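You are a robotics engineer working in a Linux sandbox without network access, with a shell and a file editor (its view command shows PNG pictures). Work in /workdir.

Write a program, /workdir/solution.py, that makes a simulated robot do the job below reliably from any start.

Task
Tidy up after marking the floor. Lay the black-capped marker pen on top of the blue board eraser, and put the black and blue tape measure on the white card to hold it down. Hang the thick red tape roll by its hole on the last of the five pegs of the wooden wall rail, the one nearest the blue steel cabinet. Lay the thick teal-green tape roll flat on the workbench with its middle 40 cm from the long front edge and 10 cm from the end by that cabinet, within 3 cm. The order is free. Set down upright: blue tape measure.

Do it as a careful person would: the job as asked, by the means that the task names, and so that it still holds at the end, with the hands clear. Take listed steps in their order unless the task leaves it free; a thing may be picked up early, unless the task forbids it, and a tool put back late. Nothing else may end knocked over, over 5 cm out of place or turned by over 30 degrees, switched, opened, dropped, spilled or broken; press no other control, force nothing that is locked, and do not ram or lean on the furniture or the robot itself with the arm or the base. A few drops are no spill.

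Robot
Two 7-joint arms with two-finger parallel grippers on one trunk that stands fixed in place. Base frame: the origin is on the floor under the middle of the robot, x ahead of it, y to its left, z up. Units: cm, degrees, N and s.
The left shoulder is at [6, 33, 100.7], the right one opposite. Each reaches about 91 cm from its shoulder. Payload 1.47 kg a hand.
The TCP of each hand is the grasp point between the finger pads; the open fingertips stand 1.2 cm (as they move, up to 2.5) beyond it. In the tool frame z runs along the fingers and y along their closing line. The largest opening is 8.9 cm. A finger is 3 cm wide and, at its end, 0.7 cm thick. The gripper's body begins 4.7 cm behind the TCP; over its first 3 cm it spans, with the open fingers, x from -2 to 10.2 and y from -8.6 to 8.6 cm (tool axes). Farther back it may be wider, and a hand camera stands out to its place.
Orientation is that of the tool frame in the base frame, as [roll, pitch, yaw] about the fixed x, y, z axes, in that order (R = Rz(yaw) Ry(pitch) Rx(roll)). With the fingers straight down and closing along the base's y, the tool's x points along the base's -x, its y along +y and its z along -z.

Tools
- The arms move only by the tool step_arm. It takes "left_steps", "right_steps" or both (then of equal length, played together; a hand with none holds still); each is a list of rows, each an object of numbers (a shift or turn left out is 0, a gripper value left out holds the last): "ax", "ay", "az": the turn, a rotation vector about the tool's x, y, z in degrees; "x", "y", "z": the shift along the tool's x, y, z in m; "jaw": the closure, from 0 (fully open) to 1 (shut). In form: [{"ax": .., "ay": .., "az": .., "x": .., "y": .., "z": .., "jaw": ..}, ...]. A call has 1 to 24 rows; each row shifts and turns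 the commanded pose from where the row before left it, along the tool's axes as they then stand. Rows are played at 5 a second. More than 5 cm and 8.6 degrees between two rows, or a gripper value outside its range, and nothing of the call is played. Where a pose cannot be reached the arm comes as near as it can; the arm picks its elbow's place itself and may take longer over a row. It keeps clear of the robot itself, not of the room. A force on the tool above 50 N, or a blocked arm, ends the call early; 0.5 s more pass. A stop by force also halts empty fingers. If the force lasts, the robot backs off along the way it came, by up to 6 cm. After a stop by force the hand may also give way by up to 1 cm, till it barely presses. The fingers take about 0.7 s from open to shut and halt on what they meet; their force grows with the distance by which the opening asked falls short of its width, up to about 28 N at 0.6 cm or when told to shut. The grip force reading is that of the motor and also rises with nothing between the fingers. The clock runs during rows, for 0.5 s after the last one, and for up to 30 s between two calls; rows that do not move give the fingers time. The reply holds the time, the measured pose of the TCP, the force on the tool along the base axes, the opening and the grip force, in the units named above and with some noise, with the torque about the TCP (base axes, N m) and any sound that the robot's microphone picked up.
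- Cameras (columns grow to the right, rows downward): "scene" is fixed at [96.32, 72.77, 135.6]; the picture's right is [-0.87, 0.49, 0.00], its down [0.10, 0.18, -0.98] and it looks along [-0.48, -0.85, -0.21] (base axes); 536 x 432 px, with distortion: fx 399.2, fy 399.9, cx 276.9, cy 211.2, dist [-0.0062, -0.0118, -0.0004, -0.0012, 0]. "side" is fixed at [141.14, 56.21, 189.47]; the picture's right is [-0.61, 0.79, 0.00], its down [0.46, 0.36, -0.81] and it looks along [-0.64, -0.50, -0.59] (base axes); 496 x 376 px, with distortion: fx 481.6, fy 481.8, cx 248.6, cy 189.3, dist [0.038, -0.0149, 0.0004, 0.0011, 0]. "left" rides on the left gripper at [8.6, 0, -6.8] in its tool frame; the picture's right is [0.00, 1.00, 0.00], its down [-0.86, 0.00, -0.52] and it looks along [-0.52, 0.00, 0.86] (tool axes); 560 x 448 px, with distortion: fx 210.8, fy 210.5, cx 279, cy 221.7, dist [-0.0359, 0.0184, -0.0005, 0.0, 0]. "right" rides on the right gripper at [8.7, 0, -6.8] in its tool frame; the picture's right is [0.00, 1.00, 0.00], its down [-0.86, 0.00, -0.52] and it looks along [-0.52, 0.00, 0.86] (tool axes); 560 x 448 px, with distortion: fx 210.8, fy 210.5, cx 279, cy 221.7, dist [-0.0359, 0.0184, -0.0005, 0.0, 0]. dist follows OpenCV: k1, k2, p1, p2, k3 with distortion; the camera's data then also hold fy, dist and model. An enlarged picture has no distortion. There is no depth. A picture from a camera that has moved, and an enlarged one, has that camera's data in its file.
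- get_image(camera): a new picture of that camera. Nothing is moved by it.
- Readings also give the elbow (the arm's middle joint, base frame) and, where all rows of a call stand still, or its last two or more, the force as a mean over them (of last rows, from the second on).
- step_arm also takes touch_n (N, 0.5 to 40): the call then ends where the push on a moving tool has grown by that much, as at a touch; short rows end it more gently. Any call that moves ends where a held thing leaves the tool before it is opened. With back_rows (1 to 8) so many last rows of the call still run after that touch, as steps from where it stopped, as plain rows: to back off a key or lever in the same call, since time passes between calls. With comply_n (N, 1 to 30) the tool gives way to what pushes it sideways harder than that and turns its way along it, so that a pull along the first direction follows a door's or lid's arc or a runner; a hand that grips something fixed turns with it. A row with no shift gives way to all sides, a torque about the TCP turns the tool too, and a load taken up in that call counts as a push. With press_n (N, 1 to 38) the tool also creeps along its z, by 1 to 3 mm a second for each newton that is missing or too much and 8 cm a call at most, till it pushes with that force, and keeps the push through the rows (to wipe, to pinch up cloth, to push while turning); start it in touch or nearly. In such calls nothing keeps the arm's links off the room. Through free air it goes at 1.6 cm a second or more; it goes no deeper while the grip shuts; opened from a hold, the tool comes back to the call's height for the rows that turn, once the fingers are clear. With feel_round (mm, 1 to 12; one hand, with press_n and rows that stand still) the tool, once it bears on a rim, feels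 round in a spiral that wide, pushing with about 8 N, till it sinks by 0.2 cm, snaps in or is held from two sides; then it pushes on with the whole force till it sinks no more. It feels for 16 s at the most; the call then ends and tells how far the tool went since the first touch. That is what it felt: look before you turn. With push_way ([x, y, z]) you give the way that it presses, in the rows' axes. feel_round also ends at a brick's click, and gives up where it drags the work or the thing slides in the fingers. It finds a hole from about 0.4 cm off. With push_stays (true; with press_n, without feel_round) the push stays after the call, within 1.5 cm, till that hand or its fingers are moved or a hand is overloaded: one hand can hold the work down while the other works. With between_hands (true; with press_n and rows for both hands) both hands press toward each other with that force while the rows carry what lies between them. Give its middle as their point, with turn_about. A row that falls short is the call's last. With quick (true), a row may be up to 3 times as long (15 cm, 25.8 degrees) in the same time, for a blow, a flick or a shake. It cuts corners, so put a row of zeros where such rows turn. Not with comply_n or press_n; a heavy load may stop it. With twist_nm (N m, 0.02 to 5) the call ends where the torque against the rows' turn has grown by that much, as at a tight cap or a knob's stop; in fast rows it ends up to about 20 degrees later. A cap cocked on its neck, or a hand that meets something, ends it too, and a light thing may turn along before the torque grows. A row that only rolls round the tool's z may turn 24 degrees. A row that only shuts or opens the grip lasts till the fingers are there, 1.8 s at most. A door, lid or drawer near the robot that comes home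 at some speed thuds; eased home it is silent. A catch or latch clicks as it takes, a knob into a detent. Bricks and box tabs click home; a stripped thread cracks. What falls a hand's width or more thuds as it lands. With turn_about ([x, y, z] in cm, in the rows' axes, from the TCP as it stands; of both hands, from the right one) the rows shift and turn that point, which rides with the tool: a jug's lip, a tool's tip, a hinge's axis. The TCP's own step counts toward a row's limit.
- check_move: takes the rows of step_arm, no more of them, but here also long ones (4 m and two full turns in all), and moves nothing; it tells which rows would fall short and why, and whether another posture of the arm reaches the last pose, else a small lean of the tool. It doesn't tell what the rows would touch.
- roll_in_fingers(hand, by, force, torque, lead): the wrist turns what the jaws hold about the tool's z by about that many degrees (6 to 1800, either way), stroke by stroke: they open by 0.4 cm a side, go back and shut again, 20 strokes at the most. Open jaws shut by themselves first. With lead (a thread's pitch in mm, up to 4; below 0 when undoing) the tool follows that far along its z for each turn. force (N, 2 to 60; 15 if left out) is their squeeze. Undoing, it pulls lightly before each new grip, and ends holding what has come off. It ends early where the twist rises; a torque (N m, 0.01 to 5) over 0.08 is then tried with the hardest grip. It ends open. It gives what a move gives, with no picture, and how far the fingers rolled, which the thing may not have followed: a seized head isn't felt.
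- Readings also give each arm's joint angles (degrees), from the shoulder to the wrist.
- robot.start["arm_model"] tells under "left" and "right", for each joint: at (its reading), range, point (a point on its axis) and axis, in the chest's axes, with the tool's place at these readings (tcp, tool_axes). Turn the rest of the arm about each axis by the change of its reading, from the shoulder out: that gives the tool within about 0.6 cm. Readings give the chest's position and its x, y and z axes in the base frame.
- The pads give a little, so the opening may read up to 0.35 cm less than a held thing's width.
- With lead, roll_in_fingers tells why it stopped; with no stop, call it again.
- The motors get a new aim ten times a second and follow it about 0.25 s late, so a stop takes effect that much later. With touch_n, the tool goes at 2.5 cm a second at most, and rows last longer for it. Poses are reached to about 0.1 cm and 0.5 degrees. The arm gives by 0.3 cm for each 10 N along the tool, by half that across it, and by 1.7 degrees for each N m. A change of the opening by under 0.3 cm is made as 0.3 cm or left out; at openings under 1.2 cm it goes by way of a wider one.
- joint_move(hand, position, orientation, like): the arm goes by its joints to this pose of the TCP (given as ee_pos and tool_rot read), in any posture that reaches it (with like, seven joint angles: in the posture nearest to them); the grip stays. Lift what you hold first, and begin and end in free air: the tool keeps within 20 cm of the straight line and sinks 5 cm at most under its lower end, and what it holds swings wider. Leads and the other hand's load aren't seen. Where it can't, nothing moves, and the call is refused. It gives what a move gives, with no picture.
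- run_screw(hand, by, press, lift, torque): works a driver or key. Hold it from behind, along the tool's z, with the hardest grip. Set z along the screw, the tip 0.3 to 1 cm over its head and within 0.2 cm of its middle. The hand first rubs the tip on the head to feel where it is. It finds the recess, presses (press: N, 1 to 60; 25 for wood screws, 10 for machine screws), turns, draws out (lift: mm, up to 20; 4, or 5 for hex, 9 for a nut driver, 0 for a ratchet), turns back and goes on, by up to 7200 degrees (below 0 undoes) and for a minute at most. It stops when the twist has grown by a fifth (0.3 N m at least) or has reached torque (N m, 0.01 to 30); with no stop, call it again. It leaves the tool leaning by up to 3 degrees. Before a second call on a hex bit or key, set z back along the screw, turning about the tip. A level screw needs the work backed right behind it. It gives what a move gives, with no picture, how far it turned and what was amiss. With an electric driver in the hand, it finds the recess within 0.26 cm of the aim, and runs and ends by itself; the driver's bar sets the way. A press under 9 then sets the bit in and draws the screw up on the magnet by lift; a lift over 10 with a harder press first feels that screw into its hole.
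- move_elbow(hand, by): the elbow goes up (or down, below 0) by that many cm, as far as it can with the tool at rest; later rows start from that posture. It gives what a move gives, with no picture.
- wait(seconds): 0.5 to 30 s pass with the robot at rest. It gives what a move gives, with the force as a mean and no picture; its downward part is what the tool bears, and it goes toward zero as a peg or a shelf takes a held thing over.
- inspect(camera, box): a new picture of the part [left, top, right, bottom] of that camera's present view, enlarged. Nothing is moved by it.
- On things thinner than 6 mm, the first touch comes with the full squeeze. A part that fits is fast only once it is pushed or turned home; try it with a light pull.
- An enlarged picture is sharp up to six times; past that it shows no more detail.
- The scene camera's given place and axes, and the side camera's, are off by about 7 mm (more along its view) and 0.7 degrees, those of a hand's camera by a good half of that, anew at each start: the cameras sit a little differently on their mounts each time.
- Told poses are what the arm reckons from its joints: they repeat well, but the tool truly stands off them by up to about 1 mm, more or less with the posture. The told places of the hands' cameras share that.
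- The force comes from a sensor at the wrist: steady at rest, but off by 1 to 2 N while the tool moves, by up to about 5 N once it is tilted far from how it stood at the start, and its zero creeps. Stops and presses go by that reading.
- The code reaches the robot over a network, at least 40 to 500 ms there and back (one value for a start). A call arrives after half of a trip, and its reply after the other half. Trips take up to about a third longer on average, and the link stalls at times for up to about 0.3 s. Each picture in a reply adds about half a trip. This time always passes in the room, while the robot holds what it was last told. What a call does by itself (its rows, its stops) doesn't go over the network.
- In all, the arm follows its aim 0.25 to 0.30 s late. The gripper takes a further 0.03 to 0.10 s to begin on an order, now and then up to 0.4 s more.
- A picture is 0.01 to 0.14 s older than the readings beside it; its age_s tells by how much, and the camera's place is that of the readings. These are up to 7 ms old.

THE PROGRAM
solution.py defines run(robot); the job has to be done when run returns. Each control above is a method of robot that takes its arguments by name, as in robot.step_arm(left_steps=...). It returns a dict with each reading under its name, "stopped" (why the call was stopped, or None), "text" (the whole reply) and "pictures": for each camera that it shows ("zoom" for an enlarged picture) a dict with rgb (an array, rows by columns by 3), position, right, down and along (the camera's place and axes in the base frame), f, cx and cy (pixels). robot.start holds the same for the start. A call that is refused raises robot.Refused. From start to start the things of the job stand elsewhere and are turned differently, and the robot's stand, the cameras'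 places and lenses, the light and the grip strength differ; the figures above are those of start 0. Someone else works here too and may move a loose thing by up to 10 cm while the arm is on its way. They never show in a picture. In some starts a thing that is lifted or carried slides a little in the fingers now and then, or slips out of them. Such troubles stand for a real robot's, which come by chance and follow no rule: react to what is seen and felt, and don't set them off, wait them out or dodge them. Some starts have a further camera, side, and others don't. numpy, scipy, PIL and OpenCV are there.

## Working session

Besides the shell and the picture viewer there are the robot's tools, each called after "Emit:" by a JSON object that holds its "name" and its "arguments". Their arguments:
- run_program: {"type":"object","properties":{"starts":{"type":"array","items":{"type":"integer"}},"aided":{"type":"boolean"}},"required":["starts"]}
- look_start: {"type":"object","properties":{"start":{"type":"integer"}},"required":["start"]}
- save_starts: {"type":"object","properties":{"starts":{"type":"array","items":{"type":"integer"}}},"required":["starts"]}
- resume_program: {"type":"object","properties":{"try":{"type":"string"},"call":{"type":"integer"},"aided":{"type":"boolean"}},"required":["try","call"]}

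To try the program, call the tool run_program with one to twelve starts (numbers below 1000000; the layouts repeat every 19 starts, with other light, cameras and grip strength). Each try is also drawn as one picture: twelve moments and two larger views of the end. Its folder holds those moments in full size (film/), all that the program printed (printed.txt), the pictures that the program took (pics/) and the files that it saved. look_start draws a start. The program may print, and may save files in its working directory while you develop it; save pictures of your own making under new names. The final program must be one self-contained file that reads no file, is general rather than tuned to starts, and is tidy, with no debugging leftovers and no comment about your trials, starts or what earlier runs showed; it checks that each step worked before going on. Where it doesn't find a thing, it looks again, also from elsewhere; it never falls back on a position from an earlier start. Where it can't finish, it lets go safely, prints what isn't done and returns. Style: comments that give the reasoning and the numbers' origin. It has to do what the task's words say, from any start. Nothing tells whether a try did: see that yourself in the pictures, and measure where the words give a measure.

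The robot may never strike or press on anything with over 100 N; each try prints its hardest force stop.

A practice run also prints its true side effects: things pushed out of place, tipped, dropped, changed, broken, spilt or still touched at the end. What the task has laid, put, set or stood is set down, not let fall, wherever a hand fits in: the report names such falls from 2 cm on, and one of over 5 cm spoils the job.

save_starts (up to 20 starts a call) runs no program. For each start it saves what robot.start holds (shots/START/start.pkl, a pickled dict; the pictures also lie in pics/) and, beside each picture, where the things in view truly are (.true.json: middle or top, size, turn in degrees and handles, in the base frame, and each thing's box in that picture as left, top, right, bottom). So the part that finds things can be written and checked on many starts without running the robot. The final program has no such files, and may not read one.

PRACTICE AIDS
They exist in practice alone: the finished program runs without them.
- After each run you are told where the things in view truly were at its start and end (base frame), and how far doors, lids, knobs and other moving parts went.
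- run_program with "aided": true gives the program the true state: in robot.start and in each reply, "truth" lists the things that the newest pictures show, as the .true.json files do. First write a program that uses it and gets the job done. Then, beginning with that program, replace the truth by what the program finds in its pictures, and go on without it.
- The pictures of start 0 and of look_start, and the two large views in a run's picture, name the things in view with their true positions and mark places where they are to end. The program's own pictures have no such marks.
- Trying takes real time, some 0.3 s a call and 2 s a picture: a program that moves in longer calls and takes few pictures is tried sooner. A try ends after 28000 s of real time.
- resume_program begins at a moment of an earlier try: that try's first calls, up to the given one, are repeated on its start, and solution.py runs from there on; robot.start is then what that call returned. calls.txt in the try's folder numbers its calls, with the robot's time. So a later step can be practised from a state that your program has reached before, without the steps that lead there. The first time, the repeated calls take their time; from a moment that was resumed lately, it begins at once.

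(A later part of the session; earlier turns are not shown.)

```bash
cd /workdir && cat parts/40_motion.py parts/50_plan.py
```

```text
# ---------------------------------------------------------------------------------------------
# Moving
# ---------------------------------------------------------------------------------------------

MOST_ROWS = 24  # in one call of step_arm
ROW_CM, ROW_DEGREES = 2.5, 6.0  # of the 5 cm and 8.6 degrees allowed; 12 cm a second is easy on a grip


class Body:
    """The robot: readings, checked moves, and what each hand holds."""

    def __init__(self, robot, room):
        self.robot, self.room, self.reading = robot, room, robot.start
        self.arms = {hand: Arm(hand, robot.start) for hand in HANDS}
        self.held = {}  # hand -> (name, pose in the tool's frame, opening when it was gripped)
        self.balked = []  # (hand, tool pose) that did not work out, to be avoided from then on

    def tool(self, hand):
        R = Rotation.from_euler("xyz", self.reading[hand + "_tool_rot"], degrees=True).as_matrix()
        return pose(self.reading[hand + "_ee_pos"], R)

    def joints(self, hand):
        return np.array(self.reading[hand + "_joint angles"]) * self.arms[hand].sign

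    def opening(self, hand):
        return self.reading[hand + "_opening"]

    def balls(self, hand, q):
        arm = self.arms[hand]
        centres, radii = arm.balls(q)
        return (np.concatenate([centres, apply(arm.tool_at(q), GRIPPER_BALLS[0])], -2),
                np.concatenate([radii, GRIPPER_BALLS[1]]))

    def arm_gap(self, hand, q, others=True, skip=()):
        """Free room round the arm's links in each posture: to the room and to the robot itself."""
        def apart(a, ra, b, rb):
            return (norm(a[..., :, None, :] - b[..., None, :, :], axis=-1) - ra[:, None] - rb).min((-1, -2))

        centres, radii = self.balls(hand, q)
        links, link_radii = centres[..., 1:12, :], radii[1:12]
        gap = np.minimum(self.room.gap(links, skip), links[..., 2] - TOP)
        gap = np.minimum((gap - link_radii).min(-1), apart(centres, radii, *MAST_BALLS))
        column = self.arms[hand].shoulder - np.outer([0, 8, 16], UP)  # the post that this arm stands on
        gap = np.minimum(gap, apart(centres[..., 8:, :], radii[8:], column, np.array([8, 6.5, 6.5])))
        gap = np.minimum(gap, apart(centres[..., 10:, :], radii[10:], centres[..., 1:4, :], radii[1:4]))
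        if others:  # with 3 cm to spare, or the robot's own guard would bend the way
            other = HANDS[hand == "left"]
            gap = np.minimum(gap, apart(centres, radii, *self.balls(other, self.joints(other))) - 3)
        return gap

    def hand_gap(self, hand, M):
        """Free room round the gripper, and round what it holds, in each pose."""
        points = gripper_points(self.opening(hand))
        if hand in self.held:
            name, in_hand, _ = self.held[hand]
            points = np.vstack([points, apply(in_hand, hull_points(name))])
        points = apply(M, points)
        return np.minimum(self.room.gap(points), points[..., 2] - TOP).min(-1)

    def note(self, hand, reply):
        """Keep the readings, and notice a thing that has left the fingers: they then shut by far
        more than the 0.35 cm that the pads give."""
        self.reading = reply
        if hand in self.held and self.opening(hand) < self.held[hand][2] - 0.8:
            raise Trouble(f"the {self.held.pop(hand)[0]} slipped out of the fingers")
        return reply["stopped"]

    def follow(self, hand, way, touch=None):
        """Play the poses as rows. With touch, stop at that force and tell whether it came;
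        without, anything that ends the move early is a trouble."""
        steps = inv(np.concatenate([self.tool(hand)[None], way[:-1]])) @ way
        turns = Rotation.from_matrix(steps[:, :3, :3]).as_rotvec(degrees=True)
        rows = [dict(zip(("x", "y", "z", "ax", "ay", "az"), map(float, (*step[:3, 3] / 100, *swing))))
                for step, swing in zip(steps, turns)]
        guard = {} if touch is None else {"touch_n": touch}
        for first in range(0, len(rows), MOST_ROWS):
            part = slice(first, first + MOST_ROWS)
            stopped = self.note(hand, self.robot.step_arm(**{hand + "_steps": rows[part]}, **guard))
            if stopped and touch is not None:
                return True
            if stopped:
                raise Trouble(f"the {hand} arm was stopped: {stopped}")
            reached, aim = self.tool(hand), way[part][-1]  # a pose in reach is met to 0.1 cm and 0.5 degrees
            if norm(reached[:3, 3] - aim[:3, 3]) > 1.0 or angle_between(reached, aim) > 4:
                self.balked.append((hand, way[-1]))
                raise Trouble(f"the {hand} arm fell short of its pose")
        return False

    def glide(self, hand, goal, row=ROW_CM, touch=None):
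        """Go straight to the pose, in rows of that length."""
        start = self.tool(hand)
        count = int(max(norm(goal[:3, 3] - start[:3, 3]) / row, angle_between(start, goal) / ROW_DEGREES)) + 1
        return self.follow(hand, between(start, goal, np.linspace(0, 1, count + 1)[1:]), touch)

    def set_opening(self, hand, opening):
        row = {"jaw": float(np.clip(1 - opening / WIDEST, 0, 1))}
        self.reading = self.robot.step_arm(**{hand + "_steps": [row]})

    def swing_is_free(self, hand, a, b):
        """Whether the straight way in joint space, tried every 2 degrees, is clear: by 1 cm for the
        generously modelled links, by 2 for the hand. It may begin or end tighter than that, but must
        not get tighter than its ends on the way."""
        q = np.linspace(a, b, int(np.abs(b - a).max() / 2) + 3)
        for gap, margin in ((self.arm_gap(hand, q), 1.0), (self.hand_gap(hand, self.arms[hand].tool_at(q)), 2.0)):
            if gap.min() < min(margin, gap[0] - 0.2, gap[-1] - 0.2):
                return False
        return True

    def route(self, hand, goal):
        """Postures that lead to the goal: directly, or by way of higher, drawn-in ones."""
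        arm, start = self.arms[hand], self.joints(hand)

        def detours(q):
            M = arm.tool_at(q)
            inward = unit((arm.shoulder - M[:3, 3]) * [1, 1, 0])
            vias, costs = arm.posture(shifted(M, grid((4, 9, 16), (0, 7, 15)) @ [UP, inward]))
            return list(vias[np.isfinite(costs)])

        firsts, lasts = detours(start), detours(goal)
        tucked = [np.array([q[0], -10, 0, 85, 0, 105, q[6]]) for q in (start, goal)]  # upright, fingers down
        ways = [[]] + [[via] for via in firsts + lasts + tucked] \
            + [list(pair) for pair in itertools.product(firsts + tucked[:1], lasts + tucked[1:])]

        def length(way):  # in cm; a halt counts as 5, and 10 degrees of a joint as 1
            tcp = arm.tool_at(np.array([start, *way, goal]))[:, :3, 3]
            return norm(np.diff(tcp, axis=0), axis=1).sum() + 5 * len(way) \
                + 0.1 * np.abs(np.diff([start, *way, goal], axis=0)).max(1).sum()

        known = {}

        def free(a, b):
            key = a.tobytes() + b.tobytes()
            if key not in known:
                known[key] = self.swing_is_free(hand, a, b)
            return known[key]

        # As a last resort, postures scattered about the middle of the way and drawn in.
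        scatter = np.random.default_rng(0).normal(0, [25, 20, 15, 20, 15, 15, 40], (60, 7))
        middles = ((start + goal) / 4 + np.mean(tucked, 0) / 2 + scatter).clip(*(arm.limits + [8, -8]).T)
        for way in sorted(ways, key=length) + sorted(([via] for via in middles), key=length):
            if all(free(a, b) for a, b in itertools.pairwise([start, *way, goal])):
                return way + [goal]
        self.balked.append((hand, arm.tool_at(goal)))
        raise NoWay(f"no free way for the {hand} arm")

    def carry(self, hand, goal):
        """The straight way in joint space, in gentle rows."""
        arm, start = self.arms[hand], self.joints(hand)
        way = arm.tool_at(np.linspace(start, goal, 21))
        most = max(max(norm(b[:3, 3] - a[:3, 3]) / ROW_CM, angle_between(a, b) / ROW_DEGREES)
                   for a, b in itertools.pairwise(way))
        way = arm.tool_at(np.linspace(start, goal, int(20 * most) + 2))
        # Close over the bench it must not sag, or a thing that slips would be dragged along by its top.
        way[:, 2, 3] = np.maximum(way[:, 2, 3], min(way[0, 2, 3], way[-1, 2, 3], TOP + 10))
        self.follow(hand, way[1:])

    def swing(self, hand, goal):
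        """The same way with an empty hand. It is halved where it comes near joint_move's limits, 20 cm
        off the straight line and 5 below its ends, and played as rows where it is still refused."""
        arm, start = self.arms[hand], self.joints(hand)
        tcp = arm.tool_at(np.linspace(start, goal, 15))[:, :3, 3]
        strays = norm(tcp - np.linspace(tcp[0], tcp[-1], 15), axis=1).max() > 14
        sinks = tcp[:, 2].min() < min(tcp[0, 2], tcp[-1, 2]) - 3
        if (strays or sinks) and np.abs(goal - start).max() > 20:
            self.swing(hand, (start + goal) / 2)
            self.swing(hand, goal)
            return
        M = arm.tool_at(goal)
        try:
            reply = self.robot.joint_move(
                hand=hand, position=M[:3, 3].tolist(), like=(goal * arm.sign).tolist(),
                orientation=Rotation.from_matrix(M[:3, :3]).as_euler("xyz", degrees=True).tolist())
        except self.robot.Refused:
            self.carry(hand, goal)
            return
        if self.note(hand, reply):
            raise Trouble(f"the {hand} arm was stopped: {reply['stopped']}")

    def travel(self, hand, goal):
        """Go through free air to a posture, with the other arm out of the way."""
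        self.park(HANDS[hand == "left"])
        for q in self.route(hand, goal):
            (self.carry if hand in self.held else self.swing)(hand, q)

    def park(self, hand):
        """Draw the arm in, high up, and turn it as far from the other one as the room lets it."""
        outward, now = (1 if hand == "left" else -1), self.joints(hand)
        choices = np.array([[outward * away, -35, 0, 105, 0, 110, now[6]] for away in (50, 35, 20, 0)])
        gaps = np.minimum(self.arm_gap(hand, choices, others=False),
                          self.hand_gap(hand, self.arms[hand].tool_at(choices)))
        goal = choices[np.minimum(gaps, 3).argmax()]
        if norm(self.arms[hand].tool_at(goal)[:3, 3] - self.tool(hand)[:3, 3]) > 3:
            for q in self.route(hand, goal):
                self.swing(hand, q)


# ---------------------------------------------------------------------------------------------
# Choosing grips, goals and viewpoints
# ---------------------------------------------------------------------------------------------

SPINS = np.arange(0.0, 360, 15)
HOVER = 8.0  # over a grip: the hand camera's axis crosses the tool's about there
LIFT = 6.0  # enough to pass over the card and the eraser, and a thing that slips does not fall far


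class Grips:
    """Ways to hold a thing: tool poses in the thing's frame, with the width between the pads, the
    opening to come in with, and a cost for being less sure than the best one. Tilted grips reach
    farther. The usual opening leaves 1.5 cm on each side, three times the error of a close look."""

    def __init__(self, name):
        half, (length, width, height), rows = HALF[name], SIZE[name], []
        if name in ROLLS:
            # A roll is wider than the jaws, so its wall is pinched. The flat inner pad bears on
            # the round core with its two edges. With the TCP 1 cm below the rim, 3.5 cm of pad grip.
            inner = np.sqrt(HOLE ** 2 - FINGER ** 2)
            wall = pose([0, (inner + half[0]) / 2, half[2] - 1.0], DOWN)
            for flip, tilt, around in grid((0, 180), (0, -12, 12, -24, 24, -35, 35), SPINS):
                rows.append((pose(R=Rz(around)) @ wall @ pose(R=Rz(flip) @ Ry(tilt)),
                             half[0] - inner, 5.0, (tilt / 14) ** 2))
        elif name == "marker":
            # The tips end 0.25 cm above the bench, so that they reach well below the barrel's middle.
            # Where it lies tight beside something, 1 cm of an end that sticks out will do.
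            alongs = (0, -2, 2, -4, 4, -5.5, 5.5, -6.5, 6.5, -7.2, 7.2)
            for flip, tilt, opening, along in grid((0, 180), (0, -10, 10, -20, 20), (5.0, 3.4), alongs):
                lowest = fingertip(2) * np.cos(np.radians(tilt)) + FINGER * abs(np.sin(np.radians(tilt)))
                cost = (tilt / 8) ** 2 + np.interp(abs(along), (0, 4, 7.2), (0, 2.8, 12)) + 1.5 * (opening < 5)
                rows.append((pose([along, 0, lowest + 0.25 - half[2]], DOWN @ Rz(flip) @ Ry(tilt)),
                             width, opening, cost))
        else:
            # The tape measure: across its faces by choice; end to end where those cannot be reached.
            # The TCP is just above its middle, so that the pads reach its square lower half.
            for around, tilt in grid((0, 90, 180, 270), (0, -15, 15, -25, 25, -35, 35, -45, 45, -55, 55)):
                endwise = around % 180 > 0
                rows.append((pose(R=DOWN @ Rz(around) @ Ry(tilt)) @ pose([0, 0, -0.8]),
                             length if endwise else width, WIDEST if endwise else 6.5, (tilt / 35) ** 2 + 3 * endwise))
            # Fallen on its side, it needs a grip that clears the bench before and after a quarter turn.
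            for around, tilt in grid((90, 270), (-58, -32, 32, 58)):
                R = DOWN @ Rz(around) @ Ry(tilt)
                rows.append((pose([0, -1.1 * np.sign(R[1, 2]), 0.5], R), length, WIDEST, 7.0))
            # Or one from its upper face, only to bring it to where such a grip can be had.
            for side, around, tilt in grid((-90, 90), (0, 90, 180, 270), (0, -20, 20, -35, 35, -48, 48)):
                rows.append((pose(R=Rx(side)) @ pose([0, 0, 1.1], DOWN @ Rz(around) @ Ry(tilt)),
                             length if around % 180 else height, WIDEST, 8 + (tilt / 35) ** 2))
        self.tool, self.width, self.opening, self.cost = map(np.array, zip(*rows))


GRIPS = {name: Grips(name) for name in ("red roll", "tape measure", "teal roll", "marker")}


def hover_over(arm, M, height=HOVER):
    """Above the pose, and a little nearer the shoulder where the arm is nearly stretched: with the
    fingers down it reaches about 68 cm out."""
    out = (M[..., :3, 3] - arm.shoulder) * [1, 1, 0]
    inward = np.interp(norm(out, axis=-1, keepdims=True), (62, 68), (0, 0.3)) * height
    return shifted(M, height * UP - inward * unit(out))


class Planner:
    """Weighs choices against the room as it is known; it moves nothing."""

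    def __init__(self, body):
        self.body, self.room = body, body.room

    def reach_cost(self, hand, *ways, skip=()):
        """Cost of passing straight through these poses (each an array of choices) in one posture."""
        arm = self.body.arms[hand]
        q, cost = arm.posture(np.stack(ways))
        cost = cost.max(0)
        live = np.isfinite(cost)
        q = q[:, live]
        flips = np.abs(q - q[0]).max((0, 2)) > 90  # a quarter turn of a joint: that is another posture
        tight = self.body.arm_gap(hand, q, others=False, skip=skip).min(0) < 0
        cost[live] += np.where(flips | tight, np.inf, 0)
        for M in (M for balked_hand, M in self.body.balked if balked_hand == hand):
            off = np.stack(ways) - M  # alike within 3 cm and about 20 degrees
            cost += 8 * ((norm(off[..., :3, 3], axis=-1) < 3) & (norm(off[..., :3, :3], axis=(-1, -2)) < 0.5)).any(0)
        return cost

    def low_cost(self, hand, M, opening, skip):
        """Cost of tool poses down among the things: for tightness there and on the way up, and for reach.
        A gap of 0.3 cm, the usual error of a close look, is the least; over 2.2 it costs nothing."""
        body = apply(M, body_points(opening))
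        points = np.concatenate([apply(M, finger_points(opening)), body], -2)
        gap = np.minimum(*[self.room.gap(points + rise * UP, (*skip, "card")).min(-1) for rise in (0, 2.5)])
        gap = np.minimum(gap, body[..., 2].min(-1) - TOP)
        wide = apply(M, np.vstack([body_points(WIDEST), ring(6.5, (-8, -18), 8)]))
        to_post = norm((wide - self.body.arms[HANDS[hand == "left"]].shoulder)[..., :2], axis=-1).min(-1)
        live = (gap > 0.3) & (points[..., 2].min(-1) > TOP + 0.15) & (to_post > POST)
        cost = np.where(live, np.maximum(0, 2.2 - gap) ** 2, np.inf)
        if live.any():
            cost[live] += self.reach_cost(hand, M[live], hover_over(self.body.arms[hand], M[live]))
        return cost

    def grip_costs(self, hand, name, at):
        """Cost of each of the thing's grips, where it lies at that pose."""
        grips = GRIPS[name]
        cost = grips.cost.copy()
        for opening in np.unique(grips.opening):
            same = grips.opening == opening
            cost[same] += self.low_cost(hand, at @ grips.tool[same], opening, (name,))
        return cost

    def goals(self, name):
        """Poses that the thing may end in, and what each costs."""
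        room, rest = self.room, HALF[name][2] * UP
        if name in BEARER and BEARER[name] not in room.things:
            raise Trouble(f"the {BEARER[name]} is no longer where it was")
        if name == "red roll":
            # With the upper face to the room, wholly behind the peg's bend. It may be held a
            # little askew, since the peg is near the end of the arm's reach.
            spin, yaw, pitch = grid(SPINS, (0, -8, 8, -16, 16, -24, 24), (0, -8)).T
            R = Rz(yaw) @ Ry(pitch) @ Ry(-90) @ Rz(spin)
            return room.peg @ pose([HALF[name][2] + 1.2, 0, 0], R), (yaw / 12) ** 2 + (pitch / 6) ** 2
        if name == "teal roll":  # half the task's tolerance may be spent on a crowded spot
            spin, dx, dy = grid(SPINS, (0, -1.2, 1.2), (0, -1.2, 1.2)).T
            goals = pose(room.on_bench(TEAL_SPOT[0] + dx, TEAL_SPOT[1] + dy) + rest, Rz(spin))
            cost = 4 * np.hypot(dx, dy) + 10 * (room.gap(apply(goals, hull_points(name)), (name,)).min(-1) < 0.4)
        elif name == "marker":  # along the eraser, so that all of it is borne
            goals, cost = room.things["eraser"] @ pose(rest + HALF["eraser"][2] * UP, Rz([0, 180])), 0
        else:
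            spin, along = grid(SPINS, (0, -1.5, 1.5)).T
            goals = room.things["card"] @ pose(np.outer(along, [1, 0, 0]) + rest + HALF["card"][2] * UP, Rz(spin))
            cost = 0.4 * np.sin(np.radians(spin)) ** 2 + np.abs(along)
        gap = room.gap(apply(goals, hull_points(name)), (name, "card", BEARER.get(name))).min(-1)
        return goals, cost + np.where(gap > 0.4, 0, np.inf)

    def hanging_way(self, goal, grip):
        """Tool poses well away from the peg, just before it, round it, and resting on it."""
        toward_grip, out = unit(goal[..., :3, :2] @ grip[:2, 3]), -self.room.peg[:3, 0]
        # The inner finger narrows the hole on its side by 1.6, and the peg's tip stands up by 1.3;
        # the roll is shifted by half of each. The last bit of the way in is made while sinking, when
        # the tip is past the finger's link. It rests with the top of its hole on the 0.8 cm rod.
        inside = shifted(goal @ grip, 0.8 * toward_grip + 0.6 * UP + 1.2 * out)
        return (shifted(inside, 18 * out), shifted(inside, 9.5 * out), inside,
                shifted(goal @ grip, -(HOLE - 0.4) * UP))

    def put_costs(self, hand, name, grip, width, goals, cost):
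        """Cost of bringing the thing, held so, to each of these goals."""
        if goals[0, 2, 3] > TOP + HANGING:
            # A finger in the top of the hole would lie between the roll and the peg.
            high = unit(goals[:, :3, :2] @ grip[:2, 3])[:, 2] > 0.1
            reach = self.reach_cost(hand, *self.hanging_way(goals, grip), skip=("rail and pegs",))
            return cost + np.where(high, np.inf, reach)
        return cost + self.low_cost(hand, goals @ grip, min(width + 2, WIDEST), (name, BEARER.get(name)))

    def choose(self, name, at, goals, hands=HANDS):
        """The cheapest (cost, hand, grip's index) that takes the thing from there to one of the goals."""
        grips, best = GRIPS[name], (np.inf, None, None)
        for hand in hands:
            cost, to_put = self.grip_costs(hand, name, at), {}
            for i in np.argsort(cost):
                if cost[i] >= best[0]:
                    break
                # Grips that differ only by a turn about a roll's axis have the same goals.
                kind = i // len(SPINS) if name in ROLLS else i
                if kind not in to_put:
                    to_put[kind] = self.put_costs(hand, name, grips.tool[i], grips.width[i], *goals).min()
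                best = min(best, (cost[i] + to_put[kind], hand, i), key=lambda choice: choice[0])
        return best

    def free_spots(self, name, near):
        """Places on the bench with room for the thing and the fingers, off the teal roll's spot. The
        best come first: roomy, near, and about 50 cm from both shoulders, where every grip can be had."""
        spots = self.room.on_bench(*grid(range(10, 50, 4), range(10, 60, 4)).T)
        around = spots[:, None] + ring(HALF[name][0] / 2, (0.1,), 6), spots[:, None] + ring(HALF[name][0], (0.1,))
        gap = self.room.gap(np.concatenate(around, 1), (name,)).min(-1)
        gap = np.minimum(gap, norm(spots - self.room.on_bench(*TEAL_SPOT), axis=1) - 6 - HALF[name][0])
        reach = np.mean([norm(spots - arm.shoulder, axis=1) for arm in self.body.arms.values()], axis=0)
        cost = 0.2 * norm(spots - near, axis=1) + np.abs(reach - 50) * 0.3 - 2 * np.minimum(gap, 5)
        return [spots[i] for i in np.argsort(cost) if gap[i] > 1.0]

    def spot_goals(self, name, spot, R):
        """Goals for resting on a spot of the bench in the attitude R, turned any way."""
        return pose(spot + half_height(name, pose(R=R)) * UP, Rz(SPINS) @ R), 0 * SPINS

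    def stopover(self, name):
        """Goals on a free spot from which a new grip does the rest; the right way up if possible."""
        at, goals = self.room.things[name], self.goals(name)
        for R, spot in itertools.product((np.eye(3), at[:3, :3]), self.free_spots(name, at[:3, 3])[:24:4]):
            there, cost = self.spot_goals(name, spot, R)
            if self.choose(name, at, (there, cost))[1] is None:
                continue
            if np.isfinite(goals[1]).any():  # else it only has to make room for the others
                cost += np.repeat([self.choose(name, M, goals)[0] for M in there[::2]], 2)
            if self.choose(name, at, (there, cost))[1]:
                return there, cost
        return None

    def viewpoints(self, wanted, sights, cost, distance, avoid):
        """Hands and postures, the best first, that see the wanted points along one of these lines
        of sight (rotations whose z is the line), by choice 12 cm or more from the places to avoid."""
        spin, raised, stretch = grid(SPINS, (4, 13, 22), (1, 0.85, 1.15)).T
        camera = sights[:, None] @ Rz(spin) @ Ry(-raised)
        eyes = wanted.mean(0) - distance * stretch[:, None] * sights[:, None, :, 2]
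        # By its size and focal length the picture reaches 1.3 sideways and 1.05 up for each unit ahead.
        # The fingers fill its lower part, so the line of sight is raised above its middle.
        up, right, ahead = np.moveaxis((wanted - eyes[..., None, :]) @ camera, -1, 0)
        hidden = (np.abs(right) > 1.15 * ahead) | (up > 0.92 * ahead) | (up < -0.12 * ahead)
        cost = cost[:, None] + 25 * hidden.mean(-1) + 5 * np.abs(stretch - 1)
        cost = (cost + sum(6 * np.exp(-norm(eyes - eye, axis=-1) ** 2 / 150) for eye in avoid)).ravel()
        R = camera @ Ry(CAMERA_TILT)
        M, choices = pose(eyes - R @ CAMERA, R).reshape(-1, 4, 4), []
        for hand in (hand for hand in HANDS if hand not in self.body.held):
            q, strain = self.body.arms[hand].posture(M)
            total = cost + strain + np.abs(np.nan_to_num(q) - self.body.joints(hand)).max(1) / 100
            best = np.argsort(total)[:min(np.isfinite(total).sum(), 400)]
            free = (self.body.arm_gap(hand, q[best], others=False) > 2) & (self.body.hand_gap(hand, M[best]) > 4)
            choices += [(total[i], hand, q[i]) for i in best[free][:12:3]]
        return [choice[1:] for choice in sorted(choices, key=lambda choice: choice[0])]
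```

```bash
cd /workdir && cat parts/60_view.py
```

```text
# ---------------------------------------------------------------------------------------------
# How the things look, and what one picture says about a pose
# ---------------------------------------------------------------------------------------------

BRACKET_ROW = 355  # from here down the picture may show the camera's own bracket
GOOD_FIT = 0.45  # a fit is 1 if all of an outline has the right colours, and 0 if only half of it has
BALL = unit(grid(*[(-1, 0, 1)] * 3))  # points on a unit ball


def ramp(x, zero, one):
    """A soft threshold."""
    return np.clip((x - zero) / (one - zero), 0, 1)


def prism(outline, low, high, count=2500):
    """Random points on a convex prism along z, each with its share of the surface as a vector."""
    rng = np.random.default_rng(0)
    edges = np.roll(outline, -1, 0) - outline
    lengths, fans = norm(edges, axis=1), (outline[:, 0] * edges[:, 1] - outline[:, 1] * edges[:, 0]) / 2
    areas = np.concatenate([lengths * (high - low), fans, fans])
    face = np.searchsorted(np.cumsum(areas), (np.arange(count) + 0.5) / count * areas.sum())
    kind, i = np.divmod(face, len(outline))
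    a, b = rng.random((2, count))
    side = (kind == 0)[:, None]
    rim = outline[i] + a[:, None] * edges[i]
    points = np.where(side, np.c_[rim, low + b * (high - low)],
                      np.c_[rim * np.sqrt(b)[:, None], np.where(kind == 1, low, high)])
    normals = np.where(side, unit(np.c_[edges[i, 1], -edges[i, 0], 0 * a]), np.outer(2 * kind - 3, UP))
    order = rng.permutation(count)  # so that the first few are a fair sample too
    return points[order], normals[order] * areas.sum() / count


class Looks:
    """A thing's surface, as points with the colours that they may show, and the ways it can lie.
    The bounds of the coloured parts are measured from the thing's middle."""

    def __init__(self, name):
        a, b, c = HALF[name]
        self.rests, self.spins = [np.eye(3)], SPINS[:12]  # most look alike after half a turn
        if name in ROLLS:
            points, facets = prism(ring(a, (0,), 48)[:, :2], -c, c)
            tape = norm(points[:, :2], axis=1) > HOLE + 0.2  # the brown core tells nothing
            points, facets = points[tape], facets[tape]
            self.palettes, paint = [(name.split()[0],)], 0 * points[:, 0]
            self.rests.append(Ry(90))
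        elif name == "marker":  # a black cap, a white barrel and a short black tail
            points, facets = (part @ Ry(90).T for part in prism(ring(b, (0,), 16)[:, :2], -a, a))
            self.palettes, paint = [("dark",), ("white",)], (points[:, 0] < 1.8) & (points[:, 0] > 0.7 - a)
            self.spins = SPINS
        elif name == "tape measure":  # square below and round above, with a blue button and a blue disc each side
            profile = np.vstack([ring(1, (0,))[:13, :2] * [a, c], [-a, -c], [a, -c]])
            points, facets = (part @ Rx(90).T for part in prism(profile, -b, b))
            plain = norm(points[:, ::2], axis=1) > 1.8  # a label or the clip covers the discs' middles
            points, facets = points[plain], facets[plain]
            button = (points[:, 2] > 1.6) & (np.abs(points[:, 1]) < 1.0) & (np.abs(points[:, 0]) > 0.6)
            self.palettes, paint = [("dark",), ("dark", "blue")], button | (norm(points[:, ::2], axis=1) < 2.9)
            self.rests += [Rx(90), Rx(-90)]
        else:
            points, facets = prism(np.array([[a, b], [-a, b], [-a, -b], [a, -b]]), -c, c)
            self.palettes = [("white",)] if name == "card" else [("blue",), ("blue", "dark")]  # felt below
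            paint = (points[:, 2] < 0.2) & (name == "eraser")
        self.points, self.facets, self.paint = points, facets, paint.astype(int)
        self.colours = set().union(*self.palettes)


# The most distinct come first; once found, they cannot be mistaken for the later ones.
LOOKS = {name: Looks(name) for name in ("red roll", "teal roll", "card", "eraser", "tape measure", "marker")}


class View:
    """A hand camera's picture, sorted into the colours that matter."""

    def __init__(self, picture):
        self.rgb, self.eye = picture["rgb"], np.array(picture["position"])
        self.axes = np.array([picture["right"], picture["down"], picture["along"]])
        self.focal = np.array([picture["f"], picture.get("fy", picture["f"])])
        self.middle = np.array([picture["cx"], picture["cy"]])
        self.bend = picture.get("dist", (0, 0))[:2]
        self.size = np.array(picture["rgb"].shape[1::-1])
        self.blind = np.zeros(picture["rgb"].shape[:2], bool)  # where the robot itself is in the way
        self.seen = set()  # the things that it bears out

        # Hues are told by channel ratios and brightness by the wood's, so exposure drops out. Each
        # ramp spans the gap between a colour and its nearest rival, the wood or a grey, and is wide
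        # enough for a camera's colour cast. The 8 keeps the grain in black from giving a hue.
        r, g, b = cv2.split(cv2.GaussianBlur(picture["rgb"].astype(np.float32), (0, 0), 0.8) + 8)
        redder, bluer, peak = np.log(r / g), np.log(b / g), np.maximum(np.maximum(r, g), b)
        woody = (redder > 0.05) & (redder < 0.4) & (bluer < -0.25)
        level = np.percentile(g[woody], 60) if woody.mean() > 0.02 else np.median(g)
        self.warmth = (r - b) / (peak + 0.5 * level)  # wood 0.35, in deep shadow 0.2; grey under 0.12
        red, blue = ramp(redder, 0.45, 0.7), ramp(bluer, 0.1, 0.28)
        teal = ramp(redder, -0.05, -0.4) * ramp(bluer, 0.0, -0.15)
        grey = ramp(self.warmth, 0.19, 0.11) * (1 - blue) * (1 - teal)
        light = ramp(peak / level, 0.55, 0.9)
        yellow = ramp(bluer + 1.1 * redder, -0.33, -0.45)
        dark = np.maximum(grey * (1 - light), ramp(peak / level, 0.45, 0.3) * (1 - blue) * (1 - teal))
        # Blurred together, dark and wood keep the wood's hue; there the edge is half way in brightness.
        rim = cv2.dilate(dark, np.ones((5, 5))) * ramp(peak / level, 1.0, 0.7)
        dark = np.maximum(dark, rim * (1 - blue) * (1 - teal) * (1 - red))
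        self.brightness = peak
        self.colour = {"red": red, "teal": teal, "blue": blue, "white": grey * light * (1 - dark), "dark": dark,
                       "wood": ramp(self.warmth, 0.14, 0.22) * (1 - red) * (1 - yellow) * (1 - dark)}

    def project(self, points):
        """Pixels of points (..., 3); what is behind or far beside the camera lands outside the picture."""
        local = (points - self.eye) @ self.axes.T
        flat = local[..., :2] / np.maximum(local[..., 2:], 1e-3)
        r2 = np.minimum(flat[..., :1] ** 2 + flat[..., 1:] ** 2, 4)
        pixels = self.middle + self.focal * flat * (1 + r2 * (self.bend[0] + r2 * self.bend[1]))
        return np.where(local[..., 2:] > 0.5, pixels, -9)

    def read(self, images, points, layer=0):
        """Values of an image, or of those layers of several, at the points; 0 outside the picture."""
        pixels = self.project(points)
        inside = (pixels > 0).all(-1) & (pixels < self.size - 1).all(-1)
        u, v = np.moveaxis((pixels * inside[..., None] + 0.5).astype(int), -1, 0)
        return images.reshape(-1, *self.blind.shape)[layer, v, u] * inside

    def outline(self, points, grow=0):
        """Mask of the points' convex hull in the picture, grown by some pixels."""
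        mask = np.zeros(self.blind.shape, np.uint8)
        points = points[(points - self.eye) @ self.axes[2] > 1]
        if len(points) > 2:
            hull = cv2.convexHull(self.project(points).clip(-9000, 9000).round().astype(np.int32))
            cv2.fillConvexPoly(mask, hull, 1)
            cv2.polylines(mask, [hull], True, 1, max(1, 2 * grow))
        return mask > 0

    def faces(self, points):
        """Whether a place is seen well enough to fit a thing there: close by, or not at a grazing angle.
        Beyond 85 cm the marker is under 5 pixels wide."""
        sight = self.eye - points
        distance = norm(sight, axis=-1)
        steep, hanging = sight[..., 2] > 0.6 * distance, points[..., 2] > TOP + HANGING
        return (distance < 22) | (distance < 85) & (steep | hanging)

    def rays(self):
        """Each pixel's line of sight."""
        v, u = np.indices(self.blind.shape)
        flat = (np.dstack([u, v]) - self.middle) / self.focal
        r2 = (flat ** 2).sum(-1, keepdims=True)
        return unit(np.dstack([flat / (1 + r2 * (self.bend[0] + r2 * self.bend[1])), np.ones(u.shape)]) @ self.axes)


class Evidence:
    """What a view says for (+1) or against (-1) a thing's colours at each pixel; 0 where it cannot tell."""

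    def __init__(self, view, name, outlines, off_bench):
        self.view, self.name, self.looks = view, name, LOOKS[name]
        unsure = {colour: view.blind | off_bench & (name not in ROLLS) for colour in self.looks.colours}
        hidden = view.blind.copy()
        for other, mask in outlines.items():
            if other not in ("card", BEARER.get(name)):  # those lie underneath
                hidden |= mask
            for colour in self.looks.colours & LOOKS[other].colours:
                unsure[colour] = unsure[colour] | mask
        votes, telling = [], []
        for palette in (*self.looks.palettes, self.looks.colours):
            sure = np.minimum(sum(view.colour[c] * ~unsure[c] for c in palette), 1)
            against = np.maximum(1 - sum(view.colour[c] for c in palette), 0) * ~hidden
            # The pixel next to an edge is a blur of both sides, and does not count against it.
            votes.append(cv2.GaussianBlur(sure - cv2.erode(against, np.ones((3, 3))), (0, 0), 1.0))
            telling.append(sure + against)
        self.votes, self.telling, self.own = np.array(votes), np.array(telling), sure

    def weigh(self, M, count=None, grow=0.0):
        """Surface points of poses (..., 4, 4), and the part of the picture that each stands for."""
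        scale = 1 + grow / HALF[self.name]
        points, facets = self.looks.points[:count] * scale, self.looks.facets[:count] * scale.prod() / scale
        eye = ((self.view.eye - M[..., :3, 3])[..., None, :] @ M[..., :3, :3])
        sight = eye - points
        area = np.maximum((sight * facets).sum(-1), 0) / (sight * sight).sum(-1) ** 1.5
        return apply(M, points), area

    def score(self, M, count=None):
        """The votes within the outline, as a share of the first pose's outline."""
        points, area = self.weigh(M, count)
        return (area * self.view.read(self.votes, points, self.looks.paint[:count])).sum(-1) / area[0].sum()

    def judge(self, M, count=None):
        """The share of the outline that the picture shows, and the fit there: 1 at best, less where
        the colours are wrong or go on in a 1.2 cm band round the outline, as within something larger."""
        points, area = self.weigh(M, count)
        votes, shown = ((area * self.view.read(layers, points, self.looks.paint[:count])).sum(-1)
                        for layers in (self.votes, self.telling))
        wider, wider_area = self.weigh(M, count, 1.2)
        beyond = ((wider_area * self.view.read(self.own, wider)).sum(-1)
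                  - (area * self.view.read(self.own, points)).sum(-1))
        beyond = np.maximum(beyond, 0) / (wider_area.sum(-1) - area.sum(-1))
        return shown / area.sum(-1), votes / (shown + 1e-9) - 1.5 * beyond

    def stands_alone(self, M):
        """What a new find needs as well: its surroundings in the picture, and the colour that tells
        it from any other dark thing or a deep shadow, in under half the share that the model has of it."""
        colour, least = {"tape measure": ("blue", 0.02), "marker": ("white", 0.25)}.get(self.name, ("dark", 0))
        points, area = self.weigh(M, 800)
        share = (area * self.view.read(self.view.colour[colour], points)).sum() / area.sum()
        return share >= least and self.view.read(~self.view.blind, self.weigh(M, 800, 1.2)[0]).mean() > 0.85

    def refine(self, start, moves, step=0.8):
        """Climb to the best pose; moves(M, steps) gives its neighbours, a step being about a cm.
        A slight pull toward the start holds it there in ways that the picture leaves open. The
        steps are halved down to a pixel's size at close range."""
        M, steps, gone = start, grid(*[(0, -1, 1)] * 3), np.zeros(3)
        for _ in range(25):
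            tried, far = moves(M, step * steps), gone + step * steps
            best = (self.score(tried, 800 if step > 0.3 else None) - 0.008 * norm(far, axis=1)).argmax()
            M, gone, step = tried[best], far[best], step if best else step / 2
            if step < 0.07:
                break
        return M
```

```bash
cd /workdir && cat parts/70_eyes.py; cat mk.sh sub.py
```

```text
# ---------------------------------------------------------------------------------------------
# Finding the bench, the things and the peg
# ---------------------------------------------------------------------------------------------

CELLS = np.mgrid[0:BENCH_DEPTH, 0:110].astype(float) + 0.5  # the bench's near part, in square cm
# A peg's measured shape, from its bend: first its upturned end, then its rod toward the rail.
PEG = np.array([[-1.3, 0, 1.3], [-0.4, 0, 0.4]] + [[x, 0, 0] for x in range(0, 10, 2)])
PEG_SPACING = 23  # from one peg of the rail to the next


class Mount:
    """Where a hand camera really sits. Its told place is off by about 4 mm each way, which shows in
    where the open pads appear: they are dark, whatever is behind them from picture to picture."""

    def __init__(self):
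        self.brightness, self.shift = 0, np.zeros(3)

    def learn(self, view, tool):
        self.brightness = self.brightness + view.brightness
        # One pad's outline as the camera sees it: up the outer side, over the tip, down the inner side.
        inner, tip = WIDEST / 2, 1.1
        corners = np.array([[FINGER, inner + 0.95, tip - 3.2], [FINGER, inner + 0.75, tip], [FINGER, inner, tip],
                            [-FINGER, inner, tip], [-FINGER, inner, tip - 3.2]])
        points = np.concatenate([np.linspace(a, b, 10)[1:-1] for a, b in itertools.pairwise(corners)])
        along = np.repeat(np.diff(corners, axis=0), 8, axis=0)

        def contrast(shifts, side):
            here, on = (view.project(apply(tool, p * [1, side, 1] - shifts[:, None]))
                        for p in (points, points + along / 50))
            out = 1.5 * unit(on - here)[..., ::-1] * [-side, side]  # pixels, square to the outline
            outside, inside = (ndimage.map_coordinates(self.brightness, (here + step).T[::-1], order=1)
                               for step in (out, -out))
            return (outside - inside).sum(0)

        self.shift = np.zeros(3)
        for step in (0.2, 0.04):  # coarsely over three times the told error, then finely
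            shifts = self.shift + step * grid(*[range(-7, 8)] * 3)
            self.shift = shifts[(contrast(shifts, 1) + contrast(shifts, -1)).argmax()]


class Eyes:
    """Takes pictures and keeps the room up to date with them."""

    def __init__(self, body):
        self.body, self.room = body, body.room
        self.mounts = {hand: Mount() for hand in HANDS}
        for hand in HANDS:
            if hand in body.reading["pictures"] and body.opening(hand) > WIDEST - 0.15:
                self.mounts[hand].learn(View(body.reading["pictures"][hand]), body.tool(hand))
        self.rims = np.zeros((0, 5))  # points where the wood ends: x, y, the way inward, and a weight
        self.cabinet = np.zeros((0, 3))  # points at the top's height: x, y, and how blue they are
        self.doubt = {}  # of each thing's pose: the range it was seen from, over the share shown
        self.bare, self.covered = np.zeros((2, *CELLS.shape[1:]), bool)  # how each cell has been seen

    def picture(self, hand):
        """A view from the camera's true place, with the robot's own parts blanked out."""
        view = View(self.body.robot.get_image(camera=hand)["pictures"][hand])
        tool, opening = self.body.tool(hand), self.body.opening(hand)
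        if opening > WIDEST - 0.15:
            self.mounts[hand].learn(view, tool)
        view.eye += tool[:3, :3] @ self.mounts[hand].shift
        view.blind[BRACKET_ROW:] = True
        pads, links = finger_points(opening), body_points(opening)[:12]
        for side in (-1, 1):
            pad = pads[pads[:, 1] * side > 0]
            roots = np.vstack([pad[pad[:, 2] < pad[:, 2].min() + 0.1], links[links[:, 1] * side > 0],
                               [2, 2 * side, -4.7]])
            view.blind |= view.outline(apply(tool, pad), 2) | view.outline(apply(tool, roots), 6)
        for arm in HANDS:
            centres, radii = self.body.balls(arm, self.body.joints(arm))
            for centre, radius in zip(centres[:8 if arm == hand else None], radii):
                view.blind |= view.outline(centre + radius * BALL)
        return view

    def look(self, hand):
        """Take a picture and learn what it has to tell."""
        view = self.picture(hand)
        if view.eye[2] > TOP + 23 and view.axes[2, 2] < -0.6:  # higher than a hover, and looking down
            self.note_rims(view)
            self.find_bench()
        if self.room.bench is not None:
            self.find_things(view, hand)
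        return view

    def note_rims(self, view):
        """Lay the picture flat on the top's plane, and keep where the wood ends and where it is blue."""
        cell = 0.4  # about two pixels from the usual height
        x, y = np.mgrid[-10:140:cell, -80:130:cell]
        plane = np.dstack([x, y, TOP + 0 * x])
        known = ndimage.binary_erosion(view.read(~view.blind, plane), iterations=3)
        wood, blue = (view.read(view.colour[colour] * ~view.blind, plane) for colour in ("wood", "blue"))
        self.cabinet = np.vstack([self.cabinet, np.dstack([x, y, blue])[::8, ::8][known[::8, ::8]]])
        labels, count = ndimage.label(ndimage.binary_opening(wood > 0.5, iterations=2))
        if count:
            top = ndimage.binary_fill_holes(labels == np.bincount(labels.ravel())[1:].argmax() + 1)
            rim = top & ~ndimage.binary_erosion(top) & known
            inward = unit(np.dstack(np.gradient(ndimage.gaussian_filter(top * 1.0, 3)))[rim])
            sight = view.eye - plane[rim]
            # Seen from outside, the top's wooden side, 4 cm high, shows too and makes it look larger.
            side = 4 * np.maximum(0, -(sight[:, :2] * inward).sum(1)) / sight[:, 2]
            weight = (50 / norm(sight, axis=1)) ** 2 / (1 + side)
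            edge = plane[rim][:, :2] + (side[:, None] - 0.4 * cell) * inward
            self.rims = np.vstack([self.rims, np.c_[edge, inward, weight]])

    def find_bench(self):
        """The corner is where two straight rims meet, with the blue cabinet beyond the second."""
        def longest_rim(way):  # the most rim points that face this way within a band of 1.5 cm
            facing = self.rims[self.rims[:, 2:4] @ way > 0.9]
            facing = facing[np.argsort(facing[:, :2] @ way)]
            across = facing[:, :2] @ way
            ends = np.searchsorted(across, across + 1.5)
            first = (ends - np.arange(len(ends))).argmax() if len(ends) else None
            return facing if first is None else facing[first:ends[first]]

        def misses(guess):
            R = Rz(guess[2])[:2, :2]
            return np.concatenate([(rim[:, :2] - guess[:2]) @ way * rim[:, 4] for rim, way in zip(rims, R.T)])

        most = 0
        for yaw in np.arange(-100, 100, 0.5):
            R = Rz(yaw)[:2, :2]
            front, end = longest_rim(R[:, 0]), longest_rim(R[:, 1])
            if min(len(front), len(end)) > 40 and len(front) * len(end) > most:  # 16 cm of each at least
                corner = R @ [np.mean(front[:, :2] @ R[:, 0]), np.mean(end[:, :2] @ R[:, 1])]
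                x, y = ((self.cabinet[:, :2] - corner) @ R).T
                beyond = self.cabinet[(x > 12) & (x < BENCH_DEPTH) & (y < -4) & (y > -30), 2]
                if len(beyond) > 8 and beyond.mean() > 0.3:
                    most, rims, guess = len(front) * len(end), (front, end), [*corner, yaw]
        if most:
            x, y, yaw = least_squares(misses, guess, loss="soft_l1", f_scale=0.3).x
            if self.room.bench is not None and norm(self.room.bench[:2, 3] - [x, y]) > 3:
                self.bare[:] = self.covered[:] = False  # they were mapped from the wrong corner
            self.room.bench = pose([x, y, TOP], Rz(yaw))

    def find_things(self, view, hand):
        """Fit each thing in turn, with the others' outlines taken into account."""
        room, held = self.room, self.body.held.get(hand, (None,))[0]
        # Off the bench the floor, the cabinet and the robot have the same colours as the things.
        rays = view.rays()
        hits = room.local(view.eye + rays * ((TOP - view.eye[2]) / np.minimum(rays[..., 2:], -1e-3)))
        off_bench = ((hits[..., :2] < 0.5) | (hits[..., :2] > [BENCH_DEPTH - 1, 200])).any(-1)
        outlines = {}

        def trace(name, M):
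            outlines[name] = view.outline(apply(M, LOOKS[name].points[:400] * (1 + 0.3 / HALF[name])), 2)

        def evidence(name):
            others = {other: mask for other, mask in outlines.items() if other != name}
            if name == "marker" and "eraser" in others:  # its felt could pass for the cap, its plain top not
                top = grid((-1, 1), (-1, 1), (1,)) * (HALF["eraser"] - [0.4, 0.4, 0])
                others["eraser"] = others["eraser"] & ~view.outline(apply(room.things["eraser"], top))
            return Evidence(view, name, others, off_bench)

        if held in ROLLS:
            self.refit_held(hand, evidence(held))
        if held:
            trace(held, self.body.tool(hand) @ self.body.held[hand][1])
        for name, M in room.things.items():
            trace(name, M)
        for name in (name for name in LOOKS if name != held):
            self.update(name, evidence(name))
            outlines.pop(name, None)
            if name in room.things:
                trace(name, room.things[name])
        self.map_clutter(view, outlines.values())

    def update(self, name, evidence):
        """Confirm or correct the thing's pose, search for it if it is not there, or forget it.
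        A third of its outline in view is enough to confirm a pose; a new one needs half."""
        things, view, old = self.room.things, evidence.view, self.room.things.get(name)
        guesses, old_fit = [], 1
        afar = self.doubt.get(name, 0) > 40  # then it may be something else, or lying and not standing
        out_of_sight = old is not None and not (view.faces(old[:3, 3]) and evidence.judge(old)[0] > 0.35)
        if out_of_sight and not afar:
            return
        if old is not None and not out_of_sight:
            old_fit = evidence.judge(old)[1]
            guesses = self.settle(evidence, [old], 0.35)
        if afar or not guesses:
            # A picture too poor to test the old pose cannot put a better one in the same place.
            guesses += [M for M in self.settle(evidence, self.candidates(evidence), 0.5)
                        if evidence.stands_alone(M) and not (out_of_sight and norm(M[:3, 3] - old[:3, 3]) < 5)]
        if not guesses:
            if old_fit < -0.1:  # more of that place speaks against it than for it
                del things[name]
            return
        shown, fit = evidence.judge(np.array(guesses))
        best = np.argmax(fit + 0.3 * shown + [0.08 * M[2, 2] for M in guesses])  # in doubt, the usual way up
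        doubt = norm(guesses[best][:3, 3] - view.eye) / shown[best]
        # A much poorer view does not overrule a good one, unless it shows that the thing has moved.
        if old is None or doubt < 1.3 * self.doubt.get(name, FAR) or fit[best] > old_fit + 0.35:
            things[name], self.doubt[name] = guesses[best], doubt
        view.seen.add(name)

    def settle(self, evidence, guesses, least_shown):
        """The guesses, refined, that the picture bears out."""
        def slide(M, steps):  # over the bench; 8 degrees move a thing's ends by about 1 cm
            spin = steps[:, 2] * 8 * (evidence.name not in ROLLS or abs(M[2, 2]) < 0.9)
            return pose(M[:3, 3] + steps * [1, 1, 0], Rz(spin) @ M[:3, :3])

        refined = [evidence.refine(M, shifted if M[2, 3] > TOP + HANGING else slide) for M in guesses]
        if evidence.name in ROLLS:  # one that stands on edge is gripped from the face toward the robot
            refined = [M @ pose(R=Rx(180 * (M[:2, 2] @ M[:2, 3] > 10))) for M in refined]
        return [M for M in refined if (np.array(evidence.judge(M)) > [least_shown, GOOD_FIT]).all()]

    def candidates(self, evidence):
        """The few most promising poses, from a coarse sweep over the bench and the thing's bearer."""
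        name, looks, room = evidence.name, evidence.looks, self.room
        spots = room.on_bench(*grid(np.arange(0.5, BENCH_DEPTH - 2, 1.0), np.arange(0.5, 90, 1.0)).T)
        reach = np.min([norm(spots - arm.shoulder, axis=1) for arm in self.body.arms.values()], axis=0)
        spots = spots[evidence.view.faces(spots) & (reach < 88)]  # of the arms' 91 cm
        if name == "marker" and "eraser" in room.things:
            spots[gap_to_thing("eraser", room.things["eraser"], spots + UP) < 0, 2] += SIZE["eraser"][2]
        guesses = []
        for rest in looks.rests:
            flat_roll = name in ROLLS and rest[2, 2] > 0.9
            middles = spots + half_height(name, pose(R=rest)) * UP
            probes = ring(HOLE + 1 if name in ROLLS else 2.4 * (name == "tape measure"), (HALF[name][2] / 2,), 6)
            hint = evidence.view.read(evidence.own, middles[:, None] + probes @ rest.T).max(-1, initial=0)
            turned = Rz(looks.spins[:1 if flat_roll else None]) @ rest
            guesses.append(pose(middles[hint > 0.3][:, None], turned).reshape(-1, 4, 4))
        if name == "red roll" and room.peg is not None:  # or it hangs, anywhere along the peg
            guesses.append(room.peg @ pose(grid((3, 5, 7, 9), (0,), (0.4 - HOLE,)), Ry(-90)))
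        guesses = np.concatenate(guesses)
        for count, keep in ((60, 1500), (300, 200)):  # sifted with few surface points, then with more
            if len(guesses):
                parts = np.array_split(guesses, len(guesses) // 3000 + 1)
                shown, fit = np.concatenate([evidence.judge(part, count) for part in parts], 1)
                merit = fit * np.minimum(shown, 0.7)
                guesses = guesses[[i for i in np.argsort(-merit)[:keep] if merit[i] > 0.05]]
        chosen = []
        for M in guesses:
            if len(chosen) < 6 and all(norm(M[:3, 3] - other[:3, 3]) > 2.5 or angle_between(M, other) > 40
                                       for other in chosen):  # nearer ones would refine to the same pose
                chosen.append(M)
        return chosen

    def refit_held(self, hand, evidence):
        """Between flat pads a thing can only slide along them and turn about their closing line."""
        name, in_hand, opening = self.body.held[hand]
        tool = self.body.tool(hand)

        def creep(M, steps):
            return tool @ pose(steps * [1, 0, 1], Ry(8 * steps[:, 1])) @ inv(tool) @ M

        M = evidence.refine(tool @ in_hand, creep, 0.4)
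        if evidence.judge(M)[1] > GOOD_FIT:
            self.body.held[hand] = (name, inv(tool) @ M, opening)

    def map_clutter(self, view, outlines):
        """Whatever has only ever been seen to cover the wood, and is none of the job's things."""
        cells = self.room.on_bench(*CELLS)
        clear = ~view.blind
        for mask in outlines:
            clear &= ~mask
        wood = view.read(view.colour["wood"], cells)
        clear = view.read(clear, cells)
        self.bare |= clear & (wood > 0.6)
        self.covered |= clear & (wood < 0.3)
        for name, M in self.room.things.items():
            middle = cells + (M[2, 3] - TOP) * UP
            self.covered &= (gap_to_thing(name, M, middle) > 2) & (norm(middle - M[:3, 3], axis=-1) > HOLE)
        self.room.clutter = CELLS[:, ndimage.binary_opening(self.covered & ~self.bare, np.ones((3, 3)))].T

    def find_peg(self, views):
        """The rail's last peg: a dark rod with a pale, upturned end, in all of these views."""
        def standing_out(view, channel, full):
            plane = np.ascontiguousarray(view.rgb[..., channel])
            ratio = np.log((plane + 8.0) / (cv2.medianBlur(plane, 21) + 8.0))
            return cv2.GaussianBlur(ramp(ratio, 0, full) * ~view.blind, (0, 0), 1.5)

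        def along(bends, offsets):
            return apply(self.room.bench, bends[:, None] + offsets)

        def merit(images, bends, offsets):
            return np.array([view.read(image, along(bends, offsets)).mean(1) for view, image in zip(views, images)])

        # Against the orange wood the rod is darkest in red, and its end brightest in blue.
        rods, ends = ([standing_out(view, *cue) for view in views] for cue in ((0, -0.5), (2, 0.7)))
        # Every place where the bend could be: a hand's length or so off the wall, over the bench's end.
        bends = np.mgrid[BENCH_DEPTH - 20:BENCH_DEPTH - 7:0.35, -5:50:0.35, 25:55:0.35].reshape(3, -1).T
        bends = bends[merit(ends, bends, PEG[:1]).min(0) > 0.15]
        end, rod = merit(ends, bends, PEG[:1]), merit(rods, bends, PEG[1:])
        good = rod.min(0) > 0.3
        if not good.any():
            return
        bends, fit = bends[good], (end + rod).mean(0)[good]
        last = bends[:, 1] < bends[:, 1].min() + 3  # those of the peg nearest the cabinet
        bend = np.average(bends[last], axis=0, weights=np.maximum(fit[last] - 0.85 * fit[last].max(), 0))
        # It is the last one only if the rail's wood gives way to the wall before another could follow.
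        face = along(bend[None], [[BENCH_DEPTH - 2 - bend[0], -by, 0] for by in (7, PEG_SPACING - 1)])[0]
        if any(view.read(~view.blind, face).all() and np.diff(view.read(view.warmth, face))[0] < -0.12
               for view in views):
            self.room.peg = self.room.bench @ pose(bend)


cd /workdir
if [ "$1" = final ]; then cat parts/[0-9]*.py > solution.py; else cat parts/[0-9]*.py parts/x_truth.py parts/x_log.py > solution.py; fi
if [ "$1" = drop ]; then echo "VICTIMS=$2; MAXROW=$3" >> solution.py; cat parts/x_drop.py >> solution.py; fi
python -c "import ast;ast.parse(open('solution.py').read())"
def sub(f,a,b,n=1):
    f='/workdir/parts/'+f
    s=open(f).read(); assert s.count(a)==n,(f,a,s.count(a)); open(f,'w').write(s.replace(a,b))
```

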